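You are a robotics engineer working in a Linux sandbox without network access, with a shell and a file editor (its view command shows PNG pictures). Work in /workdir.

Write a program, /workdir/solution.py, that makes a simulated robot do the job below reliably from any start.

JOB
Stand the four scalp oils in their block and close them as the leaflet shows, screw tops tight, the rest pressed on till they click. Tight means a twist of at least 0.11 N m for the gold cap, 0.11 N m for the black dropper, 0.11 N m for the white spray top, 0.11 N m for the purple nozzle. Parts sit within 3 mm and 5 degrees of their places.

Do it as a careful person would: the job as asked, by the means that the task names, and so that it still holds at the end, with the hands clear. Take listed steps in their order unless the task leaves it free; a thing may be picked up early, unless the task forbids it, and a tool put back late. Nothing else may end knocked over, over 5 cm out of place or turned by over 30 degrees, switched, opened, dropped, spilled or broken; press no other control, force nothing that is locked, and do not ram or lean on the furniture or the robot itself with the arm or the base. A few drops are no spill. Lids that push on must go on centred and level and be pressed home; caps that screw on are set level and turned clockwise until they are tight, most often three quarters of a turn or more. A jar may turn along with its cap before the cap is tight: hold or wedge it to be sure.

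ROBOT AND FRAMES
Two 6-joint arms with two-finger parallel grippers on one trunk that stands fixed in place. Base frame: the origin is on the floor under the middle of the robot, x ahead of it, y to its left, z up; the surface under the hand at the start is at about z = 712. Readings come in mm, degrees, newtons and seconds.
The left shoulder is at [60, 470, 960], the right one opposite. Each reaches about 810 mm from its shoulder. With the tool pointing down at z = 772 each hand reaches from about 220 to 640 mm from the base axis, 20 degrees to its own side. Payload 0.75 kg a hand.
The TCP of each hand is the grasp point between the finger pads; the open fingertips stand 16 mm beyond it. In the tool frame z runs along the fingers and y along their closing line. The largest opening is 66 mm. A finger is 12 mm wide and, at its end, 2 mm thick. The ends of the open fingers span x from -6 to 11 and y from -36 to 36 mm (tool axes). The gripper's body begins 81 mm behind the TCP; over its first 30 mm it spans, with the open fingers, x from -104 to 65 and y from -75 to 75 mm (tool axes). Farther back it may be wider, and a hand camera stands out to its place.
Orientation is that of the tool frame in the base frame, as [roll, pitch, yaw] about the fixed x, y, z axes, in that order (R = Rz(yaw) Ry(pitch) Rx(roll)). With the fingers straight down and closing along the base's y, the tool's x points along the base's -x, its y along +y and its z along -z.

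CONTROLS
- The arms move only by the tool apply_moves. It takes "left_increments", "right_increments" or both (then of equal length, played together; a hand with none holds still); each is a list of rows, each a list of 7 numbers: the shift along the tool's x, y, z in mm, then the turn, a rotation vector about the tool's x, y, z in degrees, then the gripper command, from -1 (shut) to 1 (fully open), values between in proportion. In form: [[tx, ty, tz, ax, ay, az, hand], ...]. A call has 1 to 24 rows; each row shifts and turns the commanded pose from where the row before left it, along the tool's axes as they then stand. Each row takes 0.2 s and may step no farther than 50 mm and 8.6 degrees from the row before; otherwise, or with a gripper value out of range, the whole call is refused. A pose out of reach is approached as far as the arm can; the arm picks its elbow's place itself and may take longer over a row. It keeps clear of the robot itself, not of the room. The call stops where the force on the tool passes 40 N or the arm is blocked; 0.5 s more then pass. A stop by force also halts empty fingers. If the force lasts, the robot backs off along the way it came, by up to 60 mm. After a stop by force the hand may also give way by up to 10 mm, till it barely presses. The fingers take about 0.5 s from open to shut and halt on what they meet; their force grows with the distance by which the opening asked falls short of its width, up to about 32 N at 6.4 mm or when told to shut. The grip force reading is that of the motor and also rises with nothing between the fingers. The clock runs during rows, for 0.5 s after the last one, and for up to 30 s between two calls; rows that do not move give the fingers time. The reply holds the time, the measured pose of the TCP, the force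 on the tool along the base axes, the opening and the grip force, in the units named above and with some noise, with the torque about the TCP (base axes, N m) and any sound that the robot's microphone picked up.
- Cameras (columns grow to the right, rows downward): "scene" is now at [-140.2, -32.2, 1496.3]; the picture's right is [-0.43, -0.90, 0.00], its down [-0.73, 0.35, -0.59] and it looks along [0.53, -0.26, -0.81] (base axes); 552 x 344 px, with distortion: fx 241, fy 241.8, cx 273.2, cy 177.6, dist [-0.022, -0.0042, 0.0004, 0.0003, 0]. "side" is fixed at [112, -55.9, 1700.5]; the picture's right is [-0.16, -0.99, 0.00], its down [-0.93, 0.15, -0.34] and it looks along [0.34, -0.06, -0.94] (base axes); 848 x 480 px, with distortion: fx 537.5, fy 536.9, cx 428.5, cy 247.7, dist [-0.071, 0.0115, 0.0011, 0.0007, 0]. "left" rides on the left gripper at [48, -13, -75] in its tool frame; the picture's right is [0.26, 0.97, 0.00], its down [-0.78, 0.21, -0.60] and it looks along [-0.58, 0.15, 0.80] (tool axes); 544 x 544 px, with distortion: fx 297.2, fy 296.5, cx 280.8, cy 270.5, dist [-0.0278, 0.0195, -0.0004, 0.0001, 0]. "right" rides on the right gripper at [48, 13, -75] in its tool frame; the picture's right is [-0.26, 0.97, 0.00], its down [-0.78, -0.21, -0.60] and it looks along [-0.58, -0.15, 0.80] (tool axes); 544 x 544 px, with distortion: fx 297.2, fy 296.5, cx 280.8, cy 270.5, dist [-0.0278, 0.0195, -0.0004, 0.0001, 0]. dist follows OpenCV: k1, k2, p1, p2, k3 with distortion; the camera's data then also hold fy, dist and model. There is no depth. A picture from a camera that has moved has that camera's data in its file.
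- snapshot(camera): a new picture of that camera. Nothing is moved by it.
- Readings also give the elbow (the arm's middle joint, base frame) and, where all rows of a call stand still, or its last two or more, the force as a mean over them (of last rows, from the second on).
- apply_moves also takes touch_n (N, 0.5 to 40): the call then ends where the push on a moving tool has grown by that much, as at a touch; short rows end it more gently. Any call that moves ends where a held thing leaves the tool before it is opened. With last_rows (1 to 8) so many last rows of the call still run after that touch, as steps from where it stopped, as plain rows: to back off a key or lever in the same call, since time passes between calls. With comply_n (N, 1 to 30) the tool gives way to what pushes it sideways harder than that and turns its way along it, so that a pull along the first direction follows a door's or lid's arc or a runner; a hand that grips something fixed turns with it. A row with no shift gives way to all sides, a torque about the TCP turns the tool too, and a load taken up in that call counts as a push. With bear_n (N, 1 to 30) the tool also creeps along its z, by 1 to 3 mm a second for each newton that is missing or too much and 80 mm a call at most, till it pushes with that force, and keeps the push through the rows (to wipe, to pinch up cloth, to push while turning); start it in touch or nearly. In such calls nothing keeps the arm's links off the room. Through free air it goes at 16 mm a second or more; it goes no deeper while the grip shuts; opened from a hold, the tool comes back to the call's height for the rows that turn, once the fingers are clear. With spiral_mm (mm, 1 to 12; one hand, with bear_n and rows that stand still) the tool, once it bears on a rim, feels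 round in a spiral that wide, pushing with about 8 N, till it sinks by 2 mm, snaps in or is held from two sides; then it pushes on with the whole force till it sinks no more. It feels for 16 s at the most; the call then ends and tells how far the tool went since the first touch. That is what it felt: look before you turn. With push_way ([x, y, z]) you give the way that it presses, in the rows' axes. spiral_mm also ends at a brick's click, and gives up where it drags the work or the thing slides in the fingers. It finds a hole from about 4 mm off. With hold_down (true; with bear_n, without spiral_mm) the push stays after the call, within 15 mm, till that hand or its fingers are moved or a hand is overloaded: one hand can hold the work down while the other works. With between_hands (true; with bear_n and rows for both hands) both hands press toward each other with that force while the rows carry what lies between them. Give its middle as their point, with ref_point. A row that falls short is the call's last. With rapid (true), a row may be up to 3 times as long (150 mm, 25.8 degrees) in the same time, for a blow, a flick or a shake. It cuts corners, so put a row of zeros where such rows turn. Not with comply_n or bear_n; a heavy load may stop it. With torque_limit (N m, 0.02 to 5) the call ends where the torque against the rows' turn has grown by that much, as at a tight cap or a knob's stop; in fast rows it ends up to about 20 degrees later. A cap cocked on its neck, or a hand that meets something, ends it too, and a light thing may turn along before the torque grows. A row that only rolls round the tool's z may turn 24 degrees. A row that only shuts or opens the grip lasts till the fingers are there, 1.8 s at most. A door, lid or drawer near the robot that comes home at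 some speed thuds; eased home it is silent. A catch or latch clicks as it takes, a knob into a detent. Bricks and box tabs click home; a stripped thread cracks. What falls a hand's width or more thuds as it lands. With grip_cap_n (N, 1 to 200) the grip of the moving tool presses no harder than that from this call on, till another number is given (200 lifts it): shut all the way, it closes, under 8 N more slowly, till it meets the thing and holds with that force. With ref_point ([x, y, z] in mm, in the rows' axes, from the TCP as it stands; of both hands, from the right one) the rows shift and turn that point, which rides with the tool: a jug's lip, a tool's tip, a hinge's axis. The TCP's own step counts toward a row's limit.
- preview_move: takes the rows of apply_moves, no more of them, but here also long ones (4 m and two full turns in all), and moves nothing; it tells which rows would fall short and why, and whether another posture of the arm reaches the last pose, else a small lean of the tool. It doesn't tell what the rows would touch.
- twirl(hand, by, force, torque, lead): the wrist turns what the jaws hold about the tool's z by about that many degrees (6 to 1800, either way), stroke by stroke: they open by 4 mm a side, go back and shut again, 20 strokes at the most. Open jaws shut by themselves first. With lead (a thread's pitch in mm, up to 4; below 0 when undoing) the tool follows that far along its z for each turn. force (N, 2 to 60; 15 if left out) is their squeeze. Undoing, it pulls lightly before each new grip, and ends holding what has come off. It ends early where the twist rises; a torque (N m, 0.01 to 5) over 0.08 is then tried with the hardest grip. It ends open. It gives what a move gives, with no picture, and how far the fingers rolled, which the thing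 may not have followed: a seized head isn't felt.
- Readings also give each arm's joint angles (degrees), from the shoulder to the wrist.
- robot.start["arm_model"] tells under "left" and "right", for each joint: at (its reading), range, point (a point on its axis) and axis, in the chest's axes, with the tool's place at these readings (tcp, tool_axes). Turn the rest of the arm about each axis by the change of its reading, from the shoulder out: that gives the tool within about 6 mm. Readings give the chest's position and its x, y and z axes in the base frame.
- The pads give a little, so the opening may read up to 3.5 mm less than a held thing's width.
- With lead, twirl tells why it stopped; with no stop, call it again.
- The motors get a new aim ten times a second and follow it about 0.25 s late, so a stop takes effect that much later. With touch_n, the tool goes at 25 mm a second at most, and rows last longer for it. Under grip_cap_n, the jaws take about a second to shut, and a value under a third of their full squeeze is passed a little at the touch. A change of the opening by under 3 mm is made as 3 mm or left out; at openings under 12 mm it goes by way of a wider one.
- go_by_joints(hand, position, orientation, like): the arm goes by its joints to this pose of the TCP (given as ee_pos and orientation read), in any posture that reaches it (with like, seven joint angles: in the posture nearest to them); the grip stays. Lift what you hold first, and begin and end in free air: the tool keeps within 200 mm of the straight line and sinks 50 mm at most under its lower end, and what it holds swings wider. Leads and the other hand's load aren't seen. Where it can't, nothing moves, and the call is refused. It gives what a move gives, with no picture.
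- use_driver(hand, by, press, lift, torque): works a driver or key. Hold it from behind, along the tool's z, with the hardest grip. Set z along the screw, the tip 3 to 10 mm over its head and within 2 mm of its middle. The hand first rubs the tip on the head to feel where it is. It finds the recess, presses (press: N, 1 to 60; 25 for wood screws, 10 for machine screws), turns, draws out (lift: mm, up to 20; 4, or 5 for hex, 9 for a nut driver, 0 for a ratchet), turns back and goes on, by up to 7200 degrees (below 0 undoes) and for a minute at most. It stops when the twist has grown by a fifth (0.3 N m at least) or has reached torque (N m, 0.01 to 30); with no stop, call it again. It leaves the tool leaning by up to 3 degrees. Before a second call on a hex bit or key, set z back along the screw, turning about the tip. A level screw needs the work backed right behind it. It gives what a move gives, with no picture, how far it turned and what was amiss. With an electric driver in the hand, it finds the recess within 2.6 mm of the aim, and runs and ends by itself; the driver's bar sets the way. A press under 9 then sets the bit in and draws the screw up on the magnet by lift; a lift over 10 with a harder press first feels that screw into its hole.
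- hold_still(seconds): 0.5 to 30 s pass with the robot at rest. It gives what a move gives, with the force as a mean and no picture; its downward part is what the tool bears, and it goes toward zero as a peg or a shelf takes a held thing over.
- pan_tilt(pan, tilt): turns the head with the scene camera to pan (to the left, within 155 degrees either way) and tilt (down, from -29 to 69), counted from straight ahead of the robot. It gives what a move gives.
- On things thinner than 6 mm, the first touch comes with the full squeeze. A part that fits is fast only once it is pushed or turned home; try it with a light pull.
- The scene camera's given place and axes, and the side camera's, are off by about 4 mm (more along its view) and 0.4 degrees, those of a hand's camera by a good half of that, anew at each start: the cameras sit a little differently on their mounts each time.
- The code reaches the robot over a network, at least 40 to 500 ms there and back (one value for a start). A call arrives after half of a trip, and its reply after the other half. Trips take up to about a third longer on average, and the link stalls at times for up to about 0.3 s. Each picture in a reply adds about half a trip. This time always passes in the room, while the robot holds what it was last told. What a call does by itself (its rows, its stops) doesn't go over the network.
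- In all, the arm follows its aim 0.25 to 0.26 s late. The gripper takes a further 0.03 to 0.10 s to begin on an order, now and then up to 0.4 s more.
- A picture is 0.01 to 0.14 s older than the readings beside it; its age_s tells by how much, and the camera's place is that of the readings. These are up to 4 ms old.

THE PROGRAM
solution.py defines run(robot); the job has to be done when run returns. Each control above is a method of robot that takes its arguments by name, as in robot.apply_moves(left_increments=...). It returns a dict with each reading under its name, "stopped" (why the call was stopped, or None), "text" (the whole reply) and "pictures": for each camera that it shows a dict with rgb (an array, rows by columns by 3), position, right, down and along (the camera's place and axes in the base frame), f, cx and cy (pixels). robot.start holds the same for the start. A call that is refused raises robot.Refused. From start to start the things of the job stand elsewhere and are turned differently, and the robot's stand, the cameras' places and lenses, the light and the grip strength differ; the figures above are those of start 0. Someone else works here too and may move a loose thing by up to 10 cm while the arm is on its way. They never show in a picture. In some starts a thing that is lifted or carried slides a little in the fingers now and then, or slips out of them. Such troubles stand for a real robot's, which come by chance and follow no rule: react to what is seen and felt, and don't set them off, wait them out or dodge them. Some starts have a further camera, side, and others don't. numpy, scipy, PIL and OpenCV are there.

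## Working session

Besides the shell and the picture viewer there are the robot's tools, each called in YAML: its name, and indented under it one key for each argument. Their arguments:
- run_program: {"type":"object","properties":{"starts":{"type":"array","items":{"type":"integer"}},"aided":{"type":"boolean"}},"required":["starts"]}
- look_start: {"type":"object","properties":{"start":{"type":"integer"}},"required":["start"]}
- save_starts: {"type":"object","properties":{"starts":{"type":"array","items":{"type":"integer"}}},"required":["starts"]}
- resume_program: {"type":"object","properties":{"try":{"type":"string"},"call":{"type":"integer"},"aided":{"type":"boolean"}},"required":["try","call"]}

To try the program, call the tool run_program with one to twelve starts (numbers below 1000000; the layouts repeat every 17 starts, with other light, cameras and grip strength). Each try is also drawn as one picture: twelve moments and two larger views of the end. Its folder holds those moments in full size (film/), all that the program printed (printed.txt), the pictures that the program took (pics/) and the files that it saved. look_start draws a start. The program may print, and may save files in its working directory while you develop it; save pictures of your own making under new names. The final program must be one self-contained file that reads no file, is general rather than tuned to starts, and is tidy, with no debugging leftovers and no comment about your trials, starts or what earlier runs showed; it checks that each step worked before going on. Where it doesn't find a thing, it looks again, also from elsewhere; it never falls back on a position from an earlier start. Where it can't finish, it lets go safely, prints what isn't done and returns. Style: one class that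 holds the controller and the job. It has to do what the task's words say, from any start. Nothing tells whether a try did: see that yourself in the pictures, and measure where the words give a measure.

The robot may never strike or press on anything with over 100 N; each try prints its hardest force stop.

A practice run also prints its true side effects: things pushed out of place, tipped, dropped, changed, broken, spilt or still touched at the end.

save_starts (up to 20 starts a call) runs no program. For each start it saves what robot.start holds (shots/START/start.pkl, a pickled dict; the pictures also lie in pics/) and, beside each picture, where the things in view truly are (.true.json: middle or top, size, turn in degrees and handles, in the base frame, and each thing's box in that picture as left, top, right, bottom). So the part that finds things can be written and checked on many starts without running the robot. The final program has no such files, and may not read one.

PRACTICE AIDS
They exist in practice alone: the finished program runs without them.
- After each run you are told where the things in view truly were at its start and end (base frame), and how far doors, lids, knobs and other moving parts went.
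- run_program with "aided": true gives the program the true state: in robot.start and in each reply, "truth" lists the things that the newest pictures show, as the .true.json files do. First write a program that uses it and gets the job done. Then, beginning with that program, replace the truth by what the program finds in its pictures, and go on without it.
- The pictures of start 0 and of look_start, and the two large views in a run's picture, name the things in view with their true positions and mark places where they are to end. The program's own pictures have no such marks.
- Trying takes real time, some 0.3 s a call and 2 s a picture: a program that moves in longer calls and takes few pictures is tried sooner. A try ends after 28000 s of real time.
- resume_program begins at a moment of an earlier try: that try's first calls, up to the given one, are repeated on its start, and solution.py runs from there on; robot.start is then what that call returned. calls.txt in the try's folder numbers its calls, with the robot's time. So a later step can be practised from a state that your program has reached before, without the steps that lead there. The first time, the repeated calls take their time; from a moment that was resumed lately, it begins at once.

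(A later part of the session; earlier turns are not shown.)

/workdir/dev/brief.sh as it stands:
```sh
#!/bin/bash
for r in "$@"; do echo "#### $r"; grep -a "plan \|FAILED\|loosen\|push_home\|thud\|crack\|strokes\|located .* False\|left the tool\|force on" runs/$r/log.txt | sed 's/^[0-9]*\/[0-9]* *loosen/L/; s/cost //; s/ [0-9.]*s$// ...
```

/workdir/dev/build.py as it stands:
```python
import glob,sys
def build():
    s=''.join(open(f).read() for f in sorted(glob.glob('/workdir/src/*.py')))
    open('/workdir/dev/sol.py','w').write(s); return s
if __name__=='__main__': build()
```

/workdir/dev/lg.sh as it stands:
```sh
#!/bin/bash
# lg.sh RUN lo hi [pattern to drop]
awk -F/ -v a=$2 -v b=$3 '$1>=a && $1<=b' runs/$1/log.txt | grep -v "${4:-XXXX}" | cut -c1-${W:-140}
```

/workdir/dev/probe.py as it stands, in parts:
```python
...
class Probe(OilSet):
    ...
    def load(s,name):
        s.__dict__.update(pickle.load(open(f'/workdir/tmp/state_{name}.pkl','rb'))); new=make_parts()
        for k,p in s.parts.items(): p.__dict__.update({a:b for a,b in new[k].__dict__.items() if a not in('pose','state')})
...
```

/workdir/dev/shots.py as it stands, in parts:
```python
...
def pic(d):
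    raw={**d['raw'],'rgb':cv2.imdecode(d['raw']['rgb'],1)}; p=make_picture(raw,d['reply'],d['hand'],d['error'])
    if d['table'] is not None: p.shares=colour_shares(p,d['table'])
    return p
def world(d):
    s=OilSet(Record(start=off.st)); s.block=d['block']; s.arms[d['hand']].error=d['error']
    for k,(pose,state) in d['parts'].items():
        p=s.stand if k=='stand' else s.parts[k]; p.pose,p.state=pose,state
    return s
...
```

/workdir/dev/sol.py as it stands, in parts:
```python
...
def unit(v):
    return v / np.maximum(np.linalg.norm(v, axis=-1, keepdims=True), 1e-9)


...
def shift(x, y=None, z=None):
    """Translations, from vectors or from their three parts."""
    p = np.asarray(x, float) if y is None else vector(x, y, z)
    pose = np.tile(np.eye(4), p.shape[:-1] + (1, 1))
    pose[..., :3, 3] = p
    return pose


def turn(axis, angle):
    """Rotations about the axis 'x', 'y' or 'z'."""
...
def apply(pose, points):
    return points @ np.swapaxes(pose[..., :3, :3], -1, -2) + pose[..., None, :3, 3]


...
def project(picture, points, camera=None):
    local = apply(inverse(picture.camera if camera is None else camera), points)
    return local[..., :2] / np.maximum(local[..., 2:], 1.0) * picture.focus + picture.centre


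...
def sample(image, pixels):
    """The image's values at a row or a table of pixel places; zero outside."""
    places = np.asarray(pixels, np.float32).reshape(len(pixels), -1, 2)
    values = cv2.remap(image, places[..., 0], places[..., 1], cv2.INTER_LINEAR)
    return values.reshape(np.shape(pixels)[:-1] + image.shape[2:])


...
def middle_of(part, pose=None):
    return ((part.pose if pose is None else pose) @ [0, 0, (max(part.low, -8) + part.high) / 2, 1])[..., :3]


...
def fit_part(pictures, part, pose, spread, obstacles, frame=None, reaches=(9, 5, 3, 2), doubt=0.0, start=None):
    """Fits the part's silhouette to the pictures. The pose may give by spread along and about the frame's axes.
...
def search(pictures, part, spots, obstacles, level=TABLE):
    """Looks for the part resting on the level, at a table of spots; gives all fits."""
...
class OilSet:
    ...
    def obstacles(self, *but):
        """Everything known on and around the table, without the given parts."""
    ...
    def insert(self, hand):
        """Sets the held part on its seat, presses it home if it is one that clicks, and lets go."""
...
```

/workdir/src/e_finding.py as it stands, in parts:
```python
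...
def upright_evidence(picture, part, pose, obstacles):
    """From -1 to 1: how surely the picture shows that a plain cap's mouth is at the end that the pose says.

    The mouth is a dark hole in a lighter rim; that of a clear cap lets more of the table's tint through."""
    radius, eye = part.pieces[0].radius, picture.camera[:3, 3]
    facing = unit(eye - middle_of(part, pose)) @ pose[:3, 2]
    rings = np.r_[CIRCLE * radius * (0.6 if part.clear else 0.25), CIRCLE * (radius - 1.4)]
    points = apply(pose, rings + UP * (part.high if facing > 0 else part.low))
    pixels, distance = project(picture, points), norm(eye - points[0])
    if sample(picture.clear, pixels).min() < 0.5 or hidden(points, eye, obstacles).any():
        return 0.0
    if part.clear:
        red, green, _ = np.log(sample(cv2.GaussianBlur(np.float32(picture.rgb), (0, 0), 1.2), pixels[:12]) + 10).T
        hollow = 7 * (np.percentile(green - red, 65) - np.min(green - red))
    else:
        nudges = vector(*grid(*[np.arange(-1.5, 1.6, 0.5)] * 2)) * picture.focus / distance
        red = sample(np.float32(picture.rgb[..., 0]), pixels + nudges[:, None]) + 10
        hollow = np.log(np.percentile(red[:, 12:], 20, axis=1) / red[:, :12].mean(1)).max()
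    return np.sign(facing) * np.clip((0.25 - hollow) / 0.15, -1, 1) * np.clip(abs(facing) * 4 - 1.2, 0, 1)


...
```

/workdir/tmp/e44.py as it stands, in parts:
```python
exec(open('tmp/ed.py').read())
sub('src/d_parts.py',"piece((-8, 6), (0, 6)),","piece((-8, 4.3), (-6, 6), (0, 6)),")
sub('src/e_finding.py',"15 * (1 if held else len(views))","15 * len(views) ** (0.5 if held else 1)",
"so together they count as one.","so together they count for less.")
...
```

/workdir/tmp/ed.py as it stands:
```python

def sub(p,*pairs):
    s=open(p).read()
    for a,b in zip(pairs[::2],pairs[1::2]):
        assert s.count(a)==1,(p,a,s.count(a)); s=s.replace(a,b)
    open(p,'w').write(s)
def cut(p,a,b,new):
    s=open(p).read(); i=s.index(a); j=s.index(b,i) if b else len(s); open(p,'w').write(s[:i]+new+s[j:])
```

View /workdir/tmp/a.png

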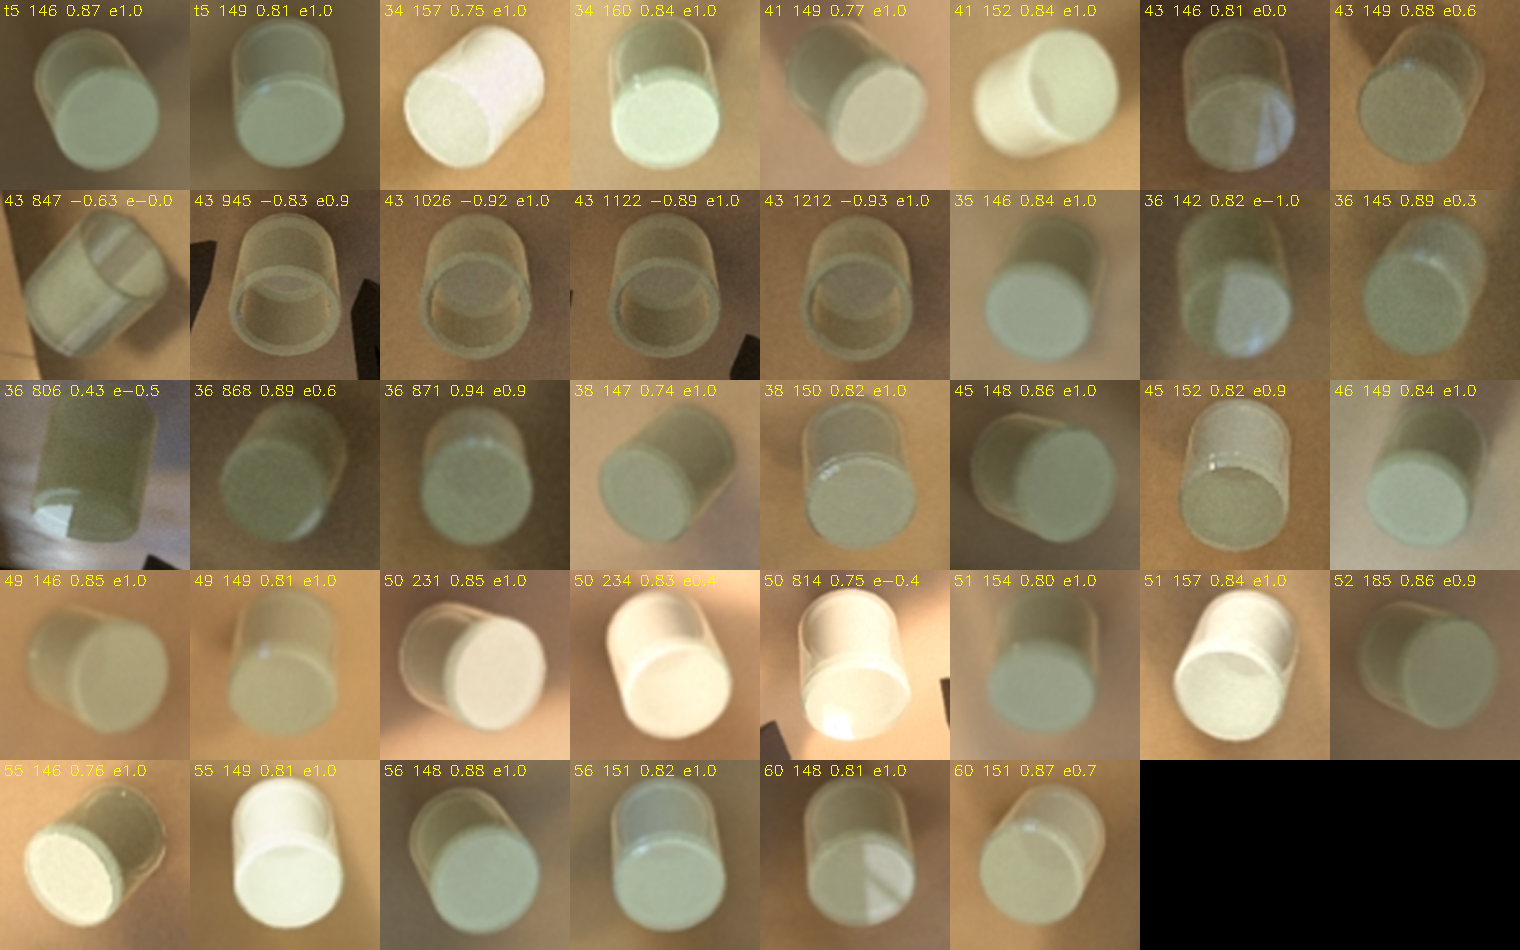

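```bash
cd /workdir && cat > tmp/cov_eval.py <<'E'
import sys; sys.path.insert(0,'/workdir/dev')
from shots import *
D=pickle.load(open('tmp/ends.pkl','rb')); R={}
for run,k,state,T,tilt,d in D:
    if k!='cover': continue
    p=pic(d); s=world(d); part=s.parts[k]; obs=s.obstacles(part)
    if tilt>150: state='standing'; T=shift(T[0,3],T[1,3],TABLE+part.high)@turn('x',np.pi)
    pose=fit_part([p],part,T,SPREAD[state],obs).pose
    radius, eye = part.pieces[0].radius, p.camera[:3, 3]
    facing = unit(eye - middle_of(part, pose)) @ pose[:3, 2]
    rings = np.r_[CIRCLE * radius * 0.6, CIRCLE * (radius - 1.4)]
    px=project(p,apply(pose, rings + UP * (part.high if facing > 0 else part.low)))
    red, green, blue = np.log(sample(cv2.GaussianBlur(np.float32(p.rgb), (0, 0), 1.0), px) + 10).T
    t=green-red
    h0=7*(np.percentile(t[:12],65)-t[:12].min())
    dark=green[:12]<=np.median(green[:12])
    h1=7*(np.percentile(t[:12],65)-t[:12][dark].min())
    h2=7*(np.median(t[12:])-t[:12][dark].min())
    h3=7*np.sort(t[12:]-t[:12])[-3]
    h4=7*np.sort(np.minimum(t[12:]-t[:12],green[12:]-green[:12]))[-3]
    if abs(facing)>.4: R.setdefault(facing>0,[]).append((h0,h1,h2,h3,h4))
for k,v in R.items():
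    for j in range(5): print(k,j,np.sort(np.array(v)[:,j])[-14:].round(2))
E
python3 tmp/cov_eval.py
```

```text
True 0 [0.18 0.19 0.19 0.2  0.2  0.2  0.21 0.22 0.22 0.24 0.24 0.3  0.41 0.58]
True 1 [0.18 0.18 0.19 0.19 0.2  0.2  0.2  0.22 0.22 0.24 0.24 0.3  0.41 0.58]
True 2 [0.04 0.04 0.04 0.05 0.05 0.05 0.06 0.06 0.1  0.11 0.13 0.13 0.14 0.15]
True 3 [0.04 0.04 0.04 0.04 0.05 0.05 0.05 0.05 0.07 0.07 0.08 0.08 0.1  0.11]
True 4 [0.03 0.03 0.04 0.04 0.04 0.05 0.05 0.05 0.05 0.06 0.06 0.07 0.08 0.08]
False 0 [0.25 0.39 0.43 0.44 0.45 0.47 0.48 0.49 0.49 0.49 0.51 0.53 0.53 0.6 ]
False 1 [0.23 0.25 0.39 0.43 0.44 0.47 0.48 0.49 0.49 0.49 0.51 0.53 0.53 0.6 ]
False 2 [-0.    0.1   0.58  0.66  0.66  0.69  0.69  0.7   0.71  0.73  0.74  0.76  0.81  0.87]
False 3 [-0.01  0.27  0.38  0.38  0.41  0.43  0.43  0.44  0.45  0.46  0.47  0.48  0.5   0.51]
False 4 [-0.53  0.27  0.38  0.38  0.41  0.43  0.43  0.44  0.45  0.46  0.47  0.48  0.5   0.51]
```

```bash
cd /workdir && cat > tmp/e1.py <<'E'
exec(open('tmp/ed.py').read())
sub('src/e_finding.py','''        red, green, _ = np.log(sample(cv2.GaussianBlur(np.float32(picture.rgb), (0, 0), 1.2), pixels[:12]) + 10).T
        hollow = 7 * (np.percentile(green - red, 65) - np.min(green - red))
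''','''        tint = np.log(sample(cv2.GaussianBlur(np.float32(picture.rgb), (0, 0), 1), pixels) + 10) @ [-1, 1, 0]
        hollow = 9 * np.sort(tint[12:] - tint[:12])[-3]
''')
E
python3 tmp/e1.py && python3 dev/build.py; for s in 49 52 55 56; do echo "#### $s"; cat runs/031_start$s/printed.txt; done; dev/brief.sh 031_start49 031_start52 031_start55 031_start56
```

```text
#### 49
1415 s: the red tip cap would not go on
All four oils stand closed in their block.
calls 1082 pics 247 sim 1583.3 real 1079 cpu 126
#### 52
All four oils stand closed in their block.
calls 1050 pics 257 sim 2060.3 real 1222 cpu 136
#### 55
1179 s: the purple nozzle has slid in the fingers
1277 s: the purple nozzle would not go on
All four oils stand closed in their block.
calls 1139 pics 243 sim 1541.7 real 1110 cpu 128
#### 56
1435 s: the purple nozzle would not go on
1737 s: the red tip cap would not go on
All four oils stand closed in their block.
calls 1157 pics 264 sim 1950.3 real 1211 cpu 140
#### 031_start49
158/350 brown left 20 w 27 set [492.  39. 720.] 4.6
205/410 blue right 35 w 34 set [493. -23. 720.] 5.0
249/465 green right 15 w 38 set [494. -87. 720.] 4.3 L
301/522 pink right 35 w 42 set [ 494. -153.  720.] 5.0
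346/571 plug right 35 w 16 set [492.  39. 801.] 4.8
382/608   ! apply_moves  stopped in row 3 (right hand): the force on the tool passed its limit at 42 N (the re
387/616 push_home
404/650 gold right -65 w 25 set [492.  39. 791.] 5.8 L
458/712 strokes left 20 span 90 score 3.7
530/831 dropper right 20 w 26 set [493. -23. 791.] 4.4 L
581/892 strokes right 30 span 90 score 4.0
645/999 spray right 15 w 27.5 set [494. -87. 808.] 4.1
688/1046 strokes right 10 span 120 score 2.6
752/1147 cover right 25 w 24 set [494. -87. 821.] 5.3
797/1196 nozzle right -65 w 30 set [ 494. -153.  811.] 6.1
830/1237 strokes right 0 span 165 score 1.1
888/1344 tip right -65 w 13.6 set [ 494. -153.  840.] 6.4 L L L L L L L L L
962/1415 FAILED Failed('the red tip cap would not go on') ['mount', 'mount', 'transfer', 'insert', 'insert', '
1036/1520 tip right -65 w 13.6 set [ 494. -153.  840.] 6.2
#### 031_start52
107/245 located stand None False
139/360 located plug None False
170/456 located dropper None False
183/497 located spray None False
272/696 brown left 10 w 27 set [496. 184. 720.] 4.2
311/768 blue left 15 w 34 set [495. 122. 720.] 4.2
354/835 green left 20 w 38 set [495.  58. 720.] 4.3
397/904 pink left 35 w 42 set [495.  -8. 720.] 5.4
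443/978 plug right 20 w 16 standing [305.  89. 720.] 8.4
464/1011 plug left 10 w 16 set [496. 184. 801.] 4.1
504/1080 gold left 50 w 25 set [496. 184. 791.] 5.4 L
545/1141 strokes left 0 span 165 score 1.1
601/1259 dropper right 50 w 13.4 set [495. 122. 791.] 10.6 L L L L
684/1373 strokes left 0 span 165 score 1.3
742/1497 spray right 40 w 27.5 set [495.  58. 808.] 5.3
786/1564 strokes left 20 span 90 score 3.3
853/1700 cover right 40 w 24 set [495.  58. 821.] 5.2
900/1780 nozzle left -55 w 30 set [495.  -8. 811.] 7.0 L
935/1836 strokes right 30 span 90 score 4.6
1003/1979 tip right 60 w 13.6 set [495.  -8. 840.] 6.3
#### 031_start55
158/338 brown left 15 w 27 set [500. 191. 720.] 4.2
198/388 blue left 25 w 34 set [501. 129. 720.] 4.4
243/437 green left 20 w 38 set [502.  65. 720.] 4.3
287/483 pink left 35 w 42 set [503.  -1. 720.] 5.2 L
340/542 plug right 15 w 16 standing [314. -67. 720.] 8.6
366/577 plug left 15 w 16 set [500. 191. 801.] 4.1
407/625 gold left 50 w 25 set [500. 191. 791.] 6.3 L
446/668 strokes left 0 span 165 score 1.1
502/761 dropper right 55 w 13.4 set [501. 129. 791.] 11.0 L L L L
578/831 strokes left 0 span 165 score 1.3
637/935 spray right 40 w 27.5 set [502.  65. 808.] 5.4
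676/977 strokes left 20 span 90 score 3.3
740/1081 cover left 15 w 24 set [502.  65. 821.] 4.2
782/1124 nozzle right 90 w 30 set [503.  -1. 811.] 8.6 L L L L L L
835/1179 FAILED Failed('the purple nozzle has slid in the fingers') ['mount', 'mount', 'transfer', 'insert', '
849/1199 nozzle right -65 w 30 set [503.  -1. 811.] 7.6 L L L L L L L L
932/1277 FAILED Failed('the purple nozzle would not go on') ['mount', 'mount', 'transfer', 'insert', 'insert',
944/1294 nozzle right -60 w 30 set [503.  -1. 811.] 6.1 L L L L
1012/1356 strokes right 30 span 60 score 5.2
1094/1478 tip left -80 w 13.6 set [503.  -1. 840.] 6.3
#### 031_start56
162/398 brown left 15 w 27 set [448. 187. 720.] 4.2 L
212/470 blue left 15 w 34 set [448. 125. 720.] 4.2
249/522 green left 15 w 38 set [448.  61. 720.] 4.3
290/581 pink left 25 w 42 set [448.  -5. 720.] 4.5
330/637 plug left 45 w 16 set [448. 187. 801.] 6.1
372/695 push_home
389/722 gold left -65 w 25 set [448. 187. 791.] 10.0 L
444/793 strokes left 0 span 165 score 1.1
499/905 dropper right 45 w 26 set [448. 125. 791.] 7.5 L
548/970 strokes left 0 span 165 score 1.1
608/1091 spray right 35 w 27.5 set [448.  61. 808.] 4.8
649/1148 strokes left 0 span 165 score 1.9
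709/1268 cover left 10 w 24 set [448.  61. 821.] 4.1
749/1327 nozzle right -70 w 30 set [448.  -5. 811.] 7.0 L L L L L L L L
835/1435 FAILED Failed('the purple nozzle would not go on') ['mount', 'mount', 'transfer', 'insert', 'insert',
849/1458 nozzle right -65 w 30 set [448.  -5. 811.] 6.2
887/1508 strokes right 20 span 90 score 3.6
957/1641 tip right 85 w 13.6 set [448.  -5. 840.] 6.5 L L L L L L L L
1031/1737 FAILED Failed('the red tip cap would not go on') ['mount', 'mount', 'transfer', 'insert', 'insert', 
1105/1864 tip right -80 w 13.6 set [448.  -5. 840.] 6.4
```

```bash
cd /workdir && dev/lg.sh 031_start49 888 962 "seat \|loosen"; echo; dev/lg.sh 031_start56 749 835 "loosen"
```

```text
888/1344 seated nozzle 0.7 err [ 0.  -0.2  0.7] tilt 0/0 
888/1344 == state tip
888/1344 plan tip right lean -65 w 13.6 set [ 494. -153.  840.] cost 6.4 0.1s
889/1348     off right 0.7 [-0.3 -3.5  0.5] [ 14.  46.  76. -24.  41.  47.]
890/1348   refit s1.18 v1.00 [ 0.1 -0.5 -0.2] err [-0.5 -0.3 -0.8] tilt 90/89 dyaw -180
892/1350   refit s1.10 v1.00 [-0.1  0.2  0.4] err [-0.6 -0.1 -0.4] tilt 90/89 dyaw -180
894/1352   refit s0.88 v1.00 [-0.   0.4  0.2] err [-0.5  0.1 -0.4] tilt 90/89 dyaw -179
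899/1358 picked gap 12.6 22.9
901/1362   load s0.79 [-0.  -0.3 -0. ]  err [0.5 0.3 0.5] tilt 0/179 dyaw 144
903/1364   load s0.79 [ 0.  -0.3  0.1]  err [-0.2  0.1  1.6] tilt 0/180 dyaw -25
905/1366   load s0.82 [ 0.  -0.3  0.1]  err [ 0.5 -0.2  1.2] tilt 0/179 dyaw 78
906/1366   load s0.83 [ 0.1 -0.4  0.2]  err [ 0.6 -0.2  1.4] tilt 0/179 dyaw 38
909/1369   load s0.85 [ 0.1 -0.5  0.1]  err [-0.1 -0.1  1.5] tilt 0/180 dyaw 24
913/1373     sink False 12.5:[ 1.6  0.5 15.8]
915/1374   load s0.76 [ 0.1 -0.6  0.4]  err [0.1 0.  0.7] tilt 1/179 dyaw 51
918/1378     sink False 12.5:[ 0.2  0.5 15.5]
921/1379   load s0.82 [ 0.2 -1.   0.8]  err [ 0.2 -0.5  1.3] tilt 0/179 dyaw 20
928/1386     sink False 12.5:[ 2.1  0.8 15.9]
930/1387   load s0.82 [ 0.3 -1.   0.8]  err [0.9 0.5 2.1] tilt 0/179 dyaw -43
934/1391     sink False 12.5:[ 1.1  1.  15.9]
936/1392   load s0.84 [ 0.4 -1.2  1. ]  err [ 0.5 -0.5  2.4] tilt 1/179 dyaw 24
939/1395     sink False 12.5:[ 0.1  0.4 16.1]
941/1396   load s0.85 [ 0.4 -1.4  1.4]  err [ 0.  -0.7  2.1] tilt 0/179 dyaw 16
947/1402     sink False 12.5:[ 1.4  1.6 16.4]
951/1405   load s0.84 [ 0.4 -1.5  1.4]  err [ 1.  -0.5  2.1] tilt 0/178 dyaw -97
958/1411     sink False 12.5:[ 0.9  0.7 16.2]
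960/1412   load s0.84 [ 0.4 -1.4  1.5]  err [ 0.2 -0.3  2.2] tilt 0/178 dyaw -160
962/1415     sink False 12.5:[ 0.7 -0.  16.3]
962/1415 FAILED Failed('the red tip cap would not go on') ['mount', 'mount', 'transfer', 'insert', 'insert', 'pass_gate']
962/1415 MAKE SAFE NoneType: None

749/1327   seat cover [0.4 0.1 0.9]
749/1327 seated cover -0.1 err [0.5 0.1 0.8] tilt 0/0 
749/1327 == state nozzle
749/1327 plan nozzle right lean -70 w 30 set [448.  -5. 811.] cost 7.0 0.1s
752/1336   refit s0.98 v0.89 [-0.9 -0.2  0. ] err [-0.6 -0.   1. ] tilt 110/110 dyaw -0
754/1338   refit s0.81 v1.00 [ 0.4  0.1 -0.2] err [-0.2  0.1  0.8] tilt 110/110 dyaw -0
756/1341   refit s0.73 v1.00 [ 0.3 -0.1 -0. ] err [-0.1 -0.   0.9] tilt 110/110 dyaw 0
761/1348 picked gap 29.0 26.8
764/1356   load s0.84 [0.6 0.4 0.5]  err [-0.7 -0.9  0.9] tilt 1/0 
766/1359   load s0.83 [0.6 0.5 0.6]  err [ 0.  -0.6  0.1] tilt 1/0 
768/1361   load s0.84 [0.6 0.5 0.6]  err [ 0.1 -0.1  0.3] tilt 1/0 
769/1361   load s0.84 [0.6 0.5 0.6]  err [ 0.1 -0.2  0.4] tilt 1/0 
769/1361   seat nozzle [ 0.  -0.7  0.1]
772/1365   load s0.84 [0.6 0.5 0.7]  err [-0.3 -0.2  0.1] tilt 0/0 
772/1365   seat nozzle [ 0.2 -0.7  0.2]
777/1372     sink False 6.8:[-0.3 -0.8  8.5]
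779/1373   load s0.86 [0.7 0.4 1. ]  err [-0.3 -0.7  0.6] tilt 0/1 
779/1373   seat nozzle [ 0.2 -0.8  0.2]
783/1378     sink False 6.8:[0.2 0.3 9.2]
785/1379   load s0.82 [0.7 0.3 1. ]  err [-0.1 -0.2  0.8] tilt 0/1 
785/1379   seat nozzle [ 0.2 -0.8  0.2]
793/1389     sink False 6.8:[0.1 1.2 8. ] 4.5:[0.1 0.9 6.7]
795/1390   load s0.82 [0.7 0.2 1. ]  err [-0.5 -0.4  0.7] tilt 0/1 
795/1390   seat nozzle [ 0.2 -0.8  0.2]
800/1396     sink False 6.8:[0.7 0.8 8.2]
802/1398   load s0.84 [0.8 0.3 1.1]  err [-0.5 -0.3  0.4] tilt 0/1 
802/1398   seat nozzle [ 0.2 -0.8  0.2]
809/1406     sink False 6.8:[ 0.2 -0.6  9.3]
811/1407   load s0.83 [0.8 0.2 1.1]  err [-1.  -0.7  0.6] tilt 0/1 
811/1407   seat nozzle [ 0.2 -0.7  0.2]
817/1415     sink False 6.8:[ 0.1 -0.1  9.5]
819/1416   load s0.83 [0.8 0.3 1.1]  err [ 0.1 -0.1  0.9] tilt 0/1 
819/1416   seat nozzle [ 0.2 -0.7  0.2]
826/1425     sink False 6.8:[0.3 0.4 9. ]
828/1426   load s0.84 [0.8 0.2 1. ]  err [-0.9 -0.3  0.3] tilt 0/1 
828/1426   seat nozzle [ 0.2 -0.8  0.2]
835/1435     sink False 6.8:[1.3 1.2 8.6]
835/1435 FAILED Failed('the purple nozzle would not go on') ['mount', 'mount', 'transfer', 'insert', 'insert', 'pass_gate']
835/1435 MAKE SAFE NoneType: None
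```

```bash
cd /workdir && dev/lg.sh 031_start55 782 1012 "loosen\|seat \|refit" | cut -c1-100; echo; dev/lg.sh 031_start56 957 1031 "loosen" | cut -c1-100
```

```text
782/1124 seated cover 0.0 err [ 0.4 -0.   0.4] tilt 1/0 
782/1124 == state nozzle
782/1124 plan nozzle right lean 90 w 30 set [503.  -1. 811.] cost 8.6 0.1s
793/1140 picked gap 28.1 31.4
796/1146   load s0.68 [-0.2  0.2  0.6]  err [-1.  -0.3 -0.7] tilt 1/1 
798/1148   load s0.72 [-0.3  0.3  0.7]  err [-1.4  0.1 -0.3] tilt 1/0 
800/1150   load s0.77 [-0.3  0.3  0.7]  err [-0.2  0.2 -0.4] tilt 1/1 
801/1150   load s0.73 [-0.3  0.3  0.8]  err [-0.2  0.2 -0.3] tilt 1/1 
804/1153   load s0.51 [-0.3  0.3  0.8]  err [-1.1  0.  -1. ] tilt 0/0 
809/1158     sink False 6.8:[0.2 0.6 8. ] 4.5:[1.  1.5 8.4]
811/1159   load s0.48 [-0.4  0.5  0.8]  err [-1.2 -0.5 -0.5] tilt 0/0 
814/1162     sink False 6.8:[0.5 1.2 8.9]
816/1163   load s0.53 [-0.5  0.6  0.8]  err [-0.3  0.3 -0.2] tilt 0/0 
818/1166     sink False 6.8:[0.9 0.4 8.5]
820/1167   load s0.48 [-1.4  1.7  0.3]  err [ 0.7  0.7 -0.2] tilt 0/0 
824/1171     sink False 6.8:[ 0.2  0.1 10.1]
826/1172   load s0.53 [-3.   3.5 -0.5]  err [1.6 0.8 2.3] tilt 1/0 
829/1175     sink False 6.8:[ 0.9  0.7 11.4]
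831/1176   load s0.55 [-3.6  4.5 -0.6]  err [2.9 1.9 2.6] tilt 0/1 
833/1178     sink False 6.8:[ 0.9  0.9 11.9]
835/1179   load s0.58 [-4.1  4.7 -0.4]  err [2.6 1.5 3. ] tilt 0/1 
835/1179 FAILED Failed('the purple nozzle has slid in the fingers') ['mount', 'mount', 'transfer', '
835/1179 MAKE SAFE NoneType: None
837/1182   load s0.75 [-0.9  1.2  0.6]  err [-0.   0.6  0.2] tilt 1/1 
840/1190   load s0.89 [-0.5  0.6  0.9]  err [-1.5 -0.4 -0.6] tilt 110/110 dyaw 0
845/1194     sink True 1.5:[-0.3  0.9  1.9] -1.0:[-0.   0.8 -0.6] -3.5:[ 0.4  1.2 -1.3]
849/1199 == state nozzle
849/1199 plan nozzle right lean -65 w 30 set [503.  -1. 811.] cost 7.6 0.1s
858/1214 picked gap 28.1 31.4
861/1220   load s0.73 [ 0.7 -0.3 -0. ]  err [-0.8  0.6 -0.3] tilt 0/0 
863/1222   load s0.75 [ 0.7 -0.2  0.1]  err [-1.   0.8 -0.4] tilt 0/0 
865/1224   load s0.74 [ 0.7 -0.2  0.1]  err [-0.7 -0.1 -0.8] tilt 0/0 
866/1224   load s0.76 [ 0.7 -0.2  0.2]  err [-0.7 -0.1 -0.8] tilt 0/0 
869/1227   load s0.76 [ 0.7 -0.2  0.2]  err [-0.7  0.  -0.6] tilt 0/0 
872/1230     sink False 6.8:[0.2 1.  7.1] 4.5:[1.  1.6 7.2]
874/1231   load s0.73 [ 0.8 -0.4  0.4]  err [-1.2 -0.2 -0.5] tilt 0/0 
880/1236     sink False 6.8:[0.6 0.4 7.6] 4.5:[1.2 0.9 7.4]
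882/1237   load s0.73 [ 0.9 -0.6  0.6]  err [-1.3  0.4 -0. ] tilt 0/1 
887/1242     sink False 6.8:[-0.2  0.4  8.3]
889/1242   load s0.66 [ 0.9 -0.7  0.5]  err [-1.3 -0.3 -0.5] tilt 0/1 
896/1249     sink False 6.8:[ 0.2 -0.2  8.4]
898/1250   load s0.74 [ 0.8 -0.5  0.5]  err [-1.  -0.3 -0.2] tilt 0/1 
906/1257     sink False 6.8:[ 0.3 -0.2  7.9] 4.5:[0.6 0.1 7.3]
908/1258   load s0.69 [ 0.9 -0.7  0.6]  err [-0.7 -0.5 -0. ] tilt 0/1 
909/1259     off right 0.35 [0.4 3.4 4.2] [  54.   45.   88. -117.   33.  -49.]
916/1265     sink False 6.8:[0.1 0.8 8. ] 4.5:[0.6 1.  7.9]
918/1266   load s0.74 [ 0.9 -0.5  0.6]  err [-1.1 -0.2 -0.7] tilt 0/1 
926/1273     sink False 6.8:[ 0.1 -0.3  8.2] 4.5:[0.5 0.  8.1]
929/1274   load s0.74 [ 0.9 -0.5  0.6]  err [-1.2 -0.2 -0.6] tilt 0/1 
932/1277     sink False 6.8:[0.2 0.2 7.9] 4.5:[0.5 0.8 7.4]
932/1277 FAILED Failed('the purple nozzle would not go on') ['mount', 'mount', 'transfer', 'insert',
932/1277 MAKE SAFE NoneType: None
935/1280   load s0.70 [ 0.8 -0.5  0.3]  err [-0.5  0.5  0.2] tilt 0/1 
937/1288     off right 0.7 [ 0.9  0.9 -3.4] [ 57.  47.  91. -65.  55. 100.]
938/1288   load s0.80 [ 0.9 -0.6  0.6]  err [-1.2  0.3  0.2] tilt 110/111 dyaw 0
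940/1290     sink False 1.5:[-0.5 -0.6  3.1]
944/1294 == state nozzle
944/1294 plan nozzle right lean -60 w 30 set [503.  -1. 811.] cost 6.1 0.1s
945/1297     off right 0.7 [1.6 2.1 3.8] [ 58.  37. 107. -86.  44. 127.]
947/1298     off right 0.4 [-1.8 -3.2 -1.3] [ 55.  43. 104. -91.  42. 131.]
954/1305 picked gap 28.9 31.6
956/1311   load s0.79 [ 0.6 -0.2  0.5]  err [-0.4  0.3  0.2] tilt 0/1 
958/1312   load s0.76 [ 0.6 -0.2  0.4]  err [-0.1  0.2  0.2] tilt 0/1 
960/1314   load s0.79 [ 0.6 -0.2  0.5]  err [-0.3 -0.2 -0.1] tilt 0/1 
961/1314   load s0.78 [ 0.6 -0.2  0.5]  err [-0.3 -0.2  0. ] tilt 0/1 
964/1317   load s0.77 [ 0.6 -0.2  0.5]  err [ 0.1 -0.5 -0.2] tilt 0/1 
971/1323     sink False 6.8:[1.8 1.5 8.9]
973/1324   load s0.80 [ 0.7 -0.3  0.6]  err [-0.4 -0.3 -0.2] tilt 0/1 
978/1328     sink False 6.8:[ 1.3  1.  10. ]
980/1329   load s0.83 [ 0.7 -0.4  0.7]  err [ 0.4  0.3 -0.1] tilt 0/1 
987/1335     sink False 6.8:[0.9 0.3 8.7]
989/1336   load s0.80 [ 0.7 -0.4  0.7]  err [-0.   0.   0.3] tilt 0/1 
996/1342     sink False 6.8:[1.9 1.1 8.9]
998/1343   load s0.82 [ 0.7 -0.4  0.7]  err [ 0.  -0.7 -0. ] tilt 0/1 
1005/1349     sink True 6.8:[0.8 0.3 7.9] 4.5:[1.4 0.4 3.6]
1007/1351     sink False 0.5:[1.4 0.3 0.5] -2.0:[2.2 0.2 0.3]
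1008/1351   load s0.84 [ 0.7 -0.3  0.7]  err [-0.2 -0.8  0.1] tilt 0/1 
1012/1356 inserted nozzle
1012/1356 strokes right lean 30 span 60 score 5.2

957/1641   seat nozzle [ 0.2 -0.  -0.3]
957/1641 seated nozzle 0.5 err [0.3 0.  0.2] tilt 0/0 
957/1641 == state tip
957/1641 plan tip right lean 85 w 13.6 set [448.  -5. 840.] cost 6.5 0.1s
959/1647   refit s1.12 v1.00 [ 0.1 -0.2 -0. ] err [-1.1 -0.7  0.2] tilt 90/89 dyaw -180
961/1649   refit s1.05 v1.00 [-0.1  0.2 -0. ] err [-1.1 -0.4  0.2] tilt 90/89 dyaw -180
963/1652   refit s1.06 v1.00 [-0.4 -0.1 -0. ] err [-1.4 -0.6  0.3] tilt 90/89 dyaw 180
968/1659 picked gap 12.8 18.3
970/1664   load s0.63 [-0.3 -0.1  0.1]  err [-0.2 -0.6  0.3] tilt 0/180 dyaw 121
972/1667   load s0.65 [-0.2 -0.2  0.1]  err [ 0.1 -0.6  1.1] tilt 0/179 dyaw -128
974/1670   load s0.64 [-0.2 -0.3  0.1]  err [ 0.6 -0.8  0.8] tilt 0/180 dyaw 62
975/1670   load s0.66 [-0.2 -0.3  0.2]  err [-0.4 -0.8  0.8] tilt 0/180 dyaw 68
975/1670   seat tip [-0.2 -0.   0.9]
978/1675   load s0.57 [-0.2 -0.3  0.2]  err [-0.2 -0.8  0.7] tilt 0/180 dyaw -45
978/1675   seat tip [-0.2 -0.1  0.9]
985/1684     sink False 12.5:[ 0.4  0.  14.3]
987/1685   load s0.60 [-0.6 -0.4  1.9]  err [-0.3 -1.5  1.2] tilt 2/180 dyaw 179
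987/1685   seat tip [-0.2  0.   1. ]
990/1690     sink False 12.5:[-0.  -0.4 14.6]
992/1691   load s0.58 [-0.8  0.   4.4]  err [ 0.3 -0.2  0.4] tilt 2/178 dyaw 174
992/1691   seat tip [-0.2 -0.   0.9]
999/1700     sink False 12.5:[ 1.6  1.6 14.4]
1002/1702   load s0.60 [-0.9 -0.1  6.3]  err [-0.5 -1.   1.1] tilt 2/176 dyaw 172
1002/1702   seat tip [-0.3 -0.   0.9]
1009/1711     sink False 12.5:[-0.9 -0.1 15. ]
1011/1712   load s0.61 [-1.   0.1  7.6]  err [-0.1 -0.7  0.5] tilt 1/174 dyaw 173
1011/1712   seat tip [-0.2 -0.1  0.8]
1014/1717     sink False 12.5:[ 0.4 -0.3 15.2]
1017/1719   load s0.59 [-1.1  0.4  8.8]  err [ 0.  -0.8  1.3] tilt 1/173 dyaw 160
1017/1719   seat tip [-0.2 -0.1  0.9]
1019/1723     sink False 12.5:[ 0.6 -0.3 14.5]
1021/1724   load s0.58 [-1.1  0.1  9.4]  err [-0.5 -0.9  1. ] tilt 1/171 dyaw 140
1021/1724   seat tip [-0.3 -0.1  1. ]
1025/1730     sink False 12.5:[-0.3  0.5 14.7]
1028/1732   load s0.62 [-1.2  0.1  8.4]  err [-0.3 -1.2  0.6] tilt 1/171 dyaw 3
1028/1732   seat tip [-0.3 -0.1  0.9]
1031/1737     sink False 12.5:[-0.2 -0.7 14.4]
1031/1737 FAILED Failed('the red tip cap would not go on') ['mount', 'mount', 'transfer', 'insert', 
1031/1737 MAKE SAFE NoneType: None
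```

```bash
cd /workdir && python3 dev/shots.py 031_start55 796 804 811 861 869 956
```

```text
(no output)
```

View /workdir/tmp/a.png

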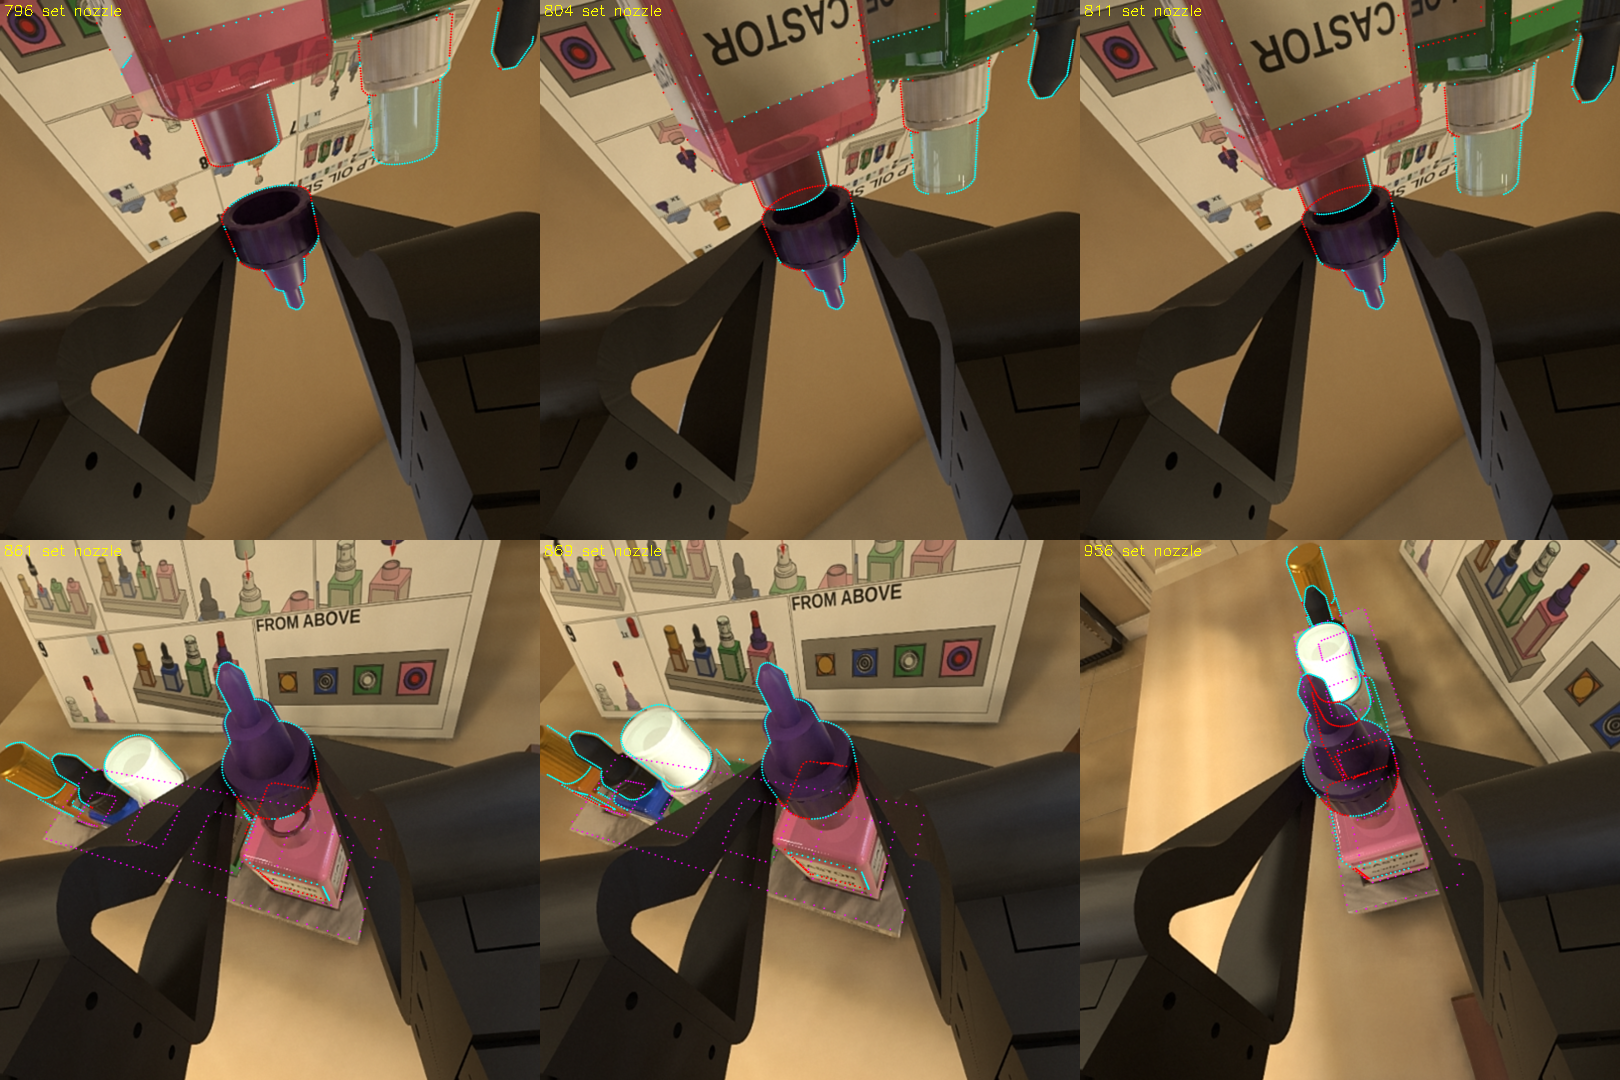

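```bash
cd /workdir && cat > tmp/catch.py <<'E'
import glob,re,sys,collections
R=collections.defaultdict(list)
for pre in sys.argv[1:]:
  for f in sorted(glob.glob(f'runs/{pre}*/log.txt')):
    cur=None
    for l in open(f,errors='ignore'):
        m=re.search(r' plan (\w+) (\w+) lean (-?\d+) w ([\d.]+) (\w+)',l)
        if m:
            cur=[m[1],0,m[3],f.split('/')[1][-2:],''] if m[5]=='set' else None
            if cur: R[m[1]].append(cur)
        elif cur and 'sink False' in l and not re.search(r'False (0.5|1.5):',l): cur[1]+=1
        elif cur and 'FAILED' in l: cur[4]='F'; cur=None
for k,v in R.items(): print(k,len(v),'first time',sum(c[1]==0 and not c[4] for c in v),' '.join('%d%s(%s,%s)'%(c[1],c[4],c[3],c[2]) for c in v if c[1] or c[4]))
E
python3 tmp/catch.py 028 031
```

```text
brown 18 first time 16 1(50,15) 1(56,15)
blue 18 first time 17 1(45,15)
green 19 first time 15 1(35,20) 1(40,30) 1(49,15) 0F(60,15)
pink 20 first time 14 1(35,35) 0F(36,15) 0F(36,90) 6(36,80) 1(55,35) 1(59,20)
plug 19 first time 14 5F(37,35) 1(44,10) 3(45,35) 3(46,40) 1(50,45)
gold 20 first time 11 4(36,60) 0F(37,50) 2(44,50) 1(45,50) 1(49,-65) 1(51,60) 1(56,-65) 0F(59,55) 5(60,90)
dropper 18 first time 9 4(38,55) 3(45,25) 1(46,55) 1(49,20) 1(50,30) 2(51,40) 4(52,50) 4(55,55) 1(56,45)
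spray 18 first time 11 2(37,55) 1(38,40) 1(44,30) 1(45,15) 1(54,55) 1(57,30) 1(60,50)
cover 18 first time 18 
nozzle 21 first time 10 1(35,-55) 0F(38,95) 1(38,-60) 1(44,-60) 4(46,-60) 1(52,-55) 6F(55,90) 8F(55,-65) 4(55,-60) 8F(56,-70) 1(59,-75)
tip 20 first time 12 0F(35,65) 1(37,-65) 1(40,-75) 1(46,-90) 8F(49,-65) 2(51,-90) 8F(56,85) 6F(59,65)
```

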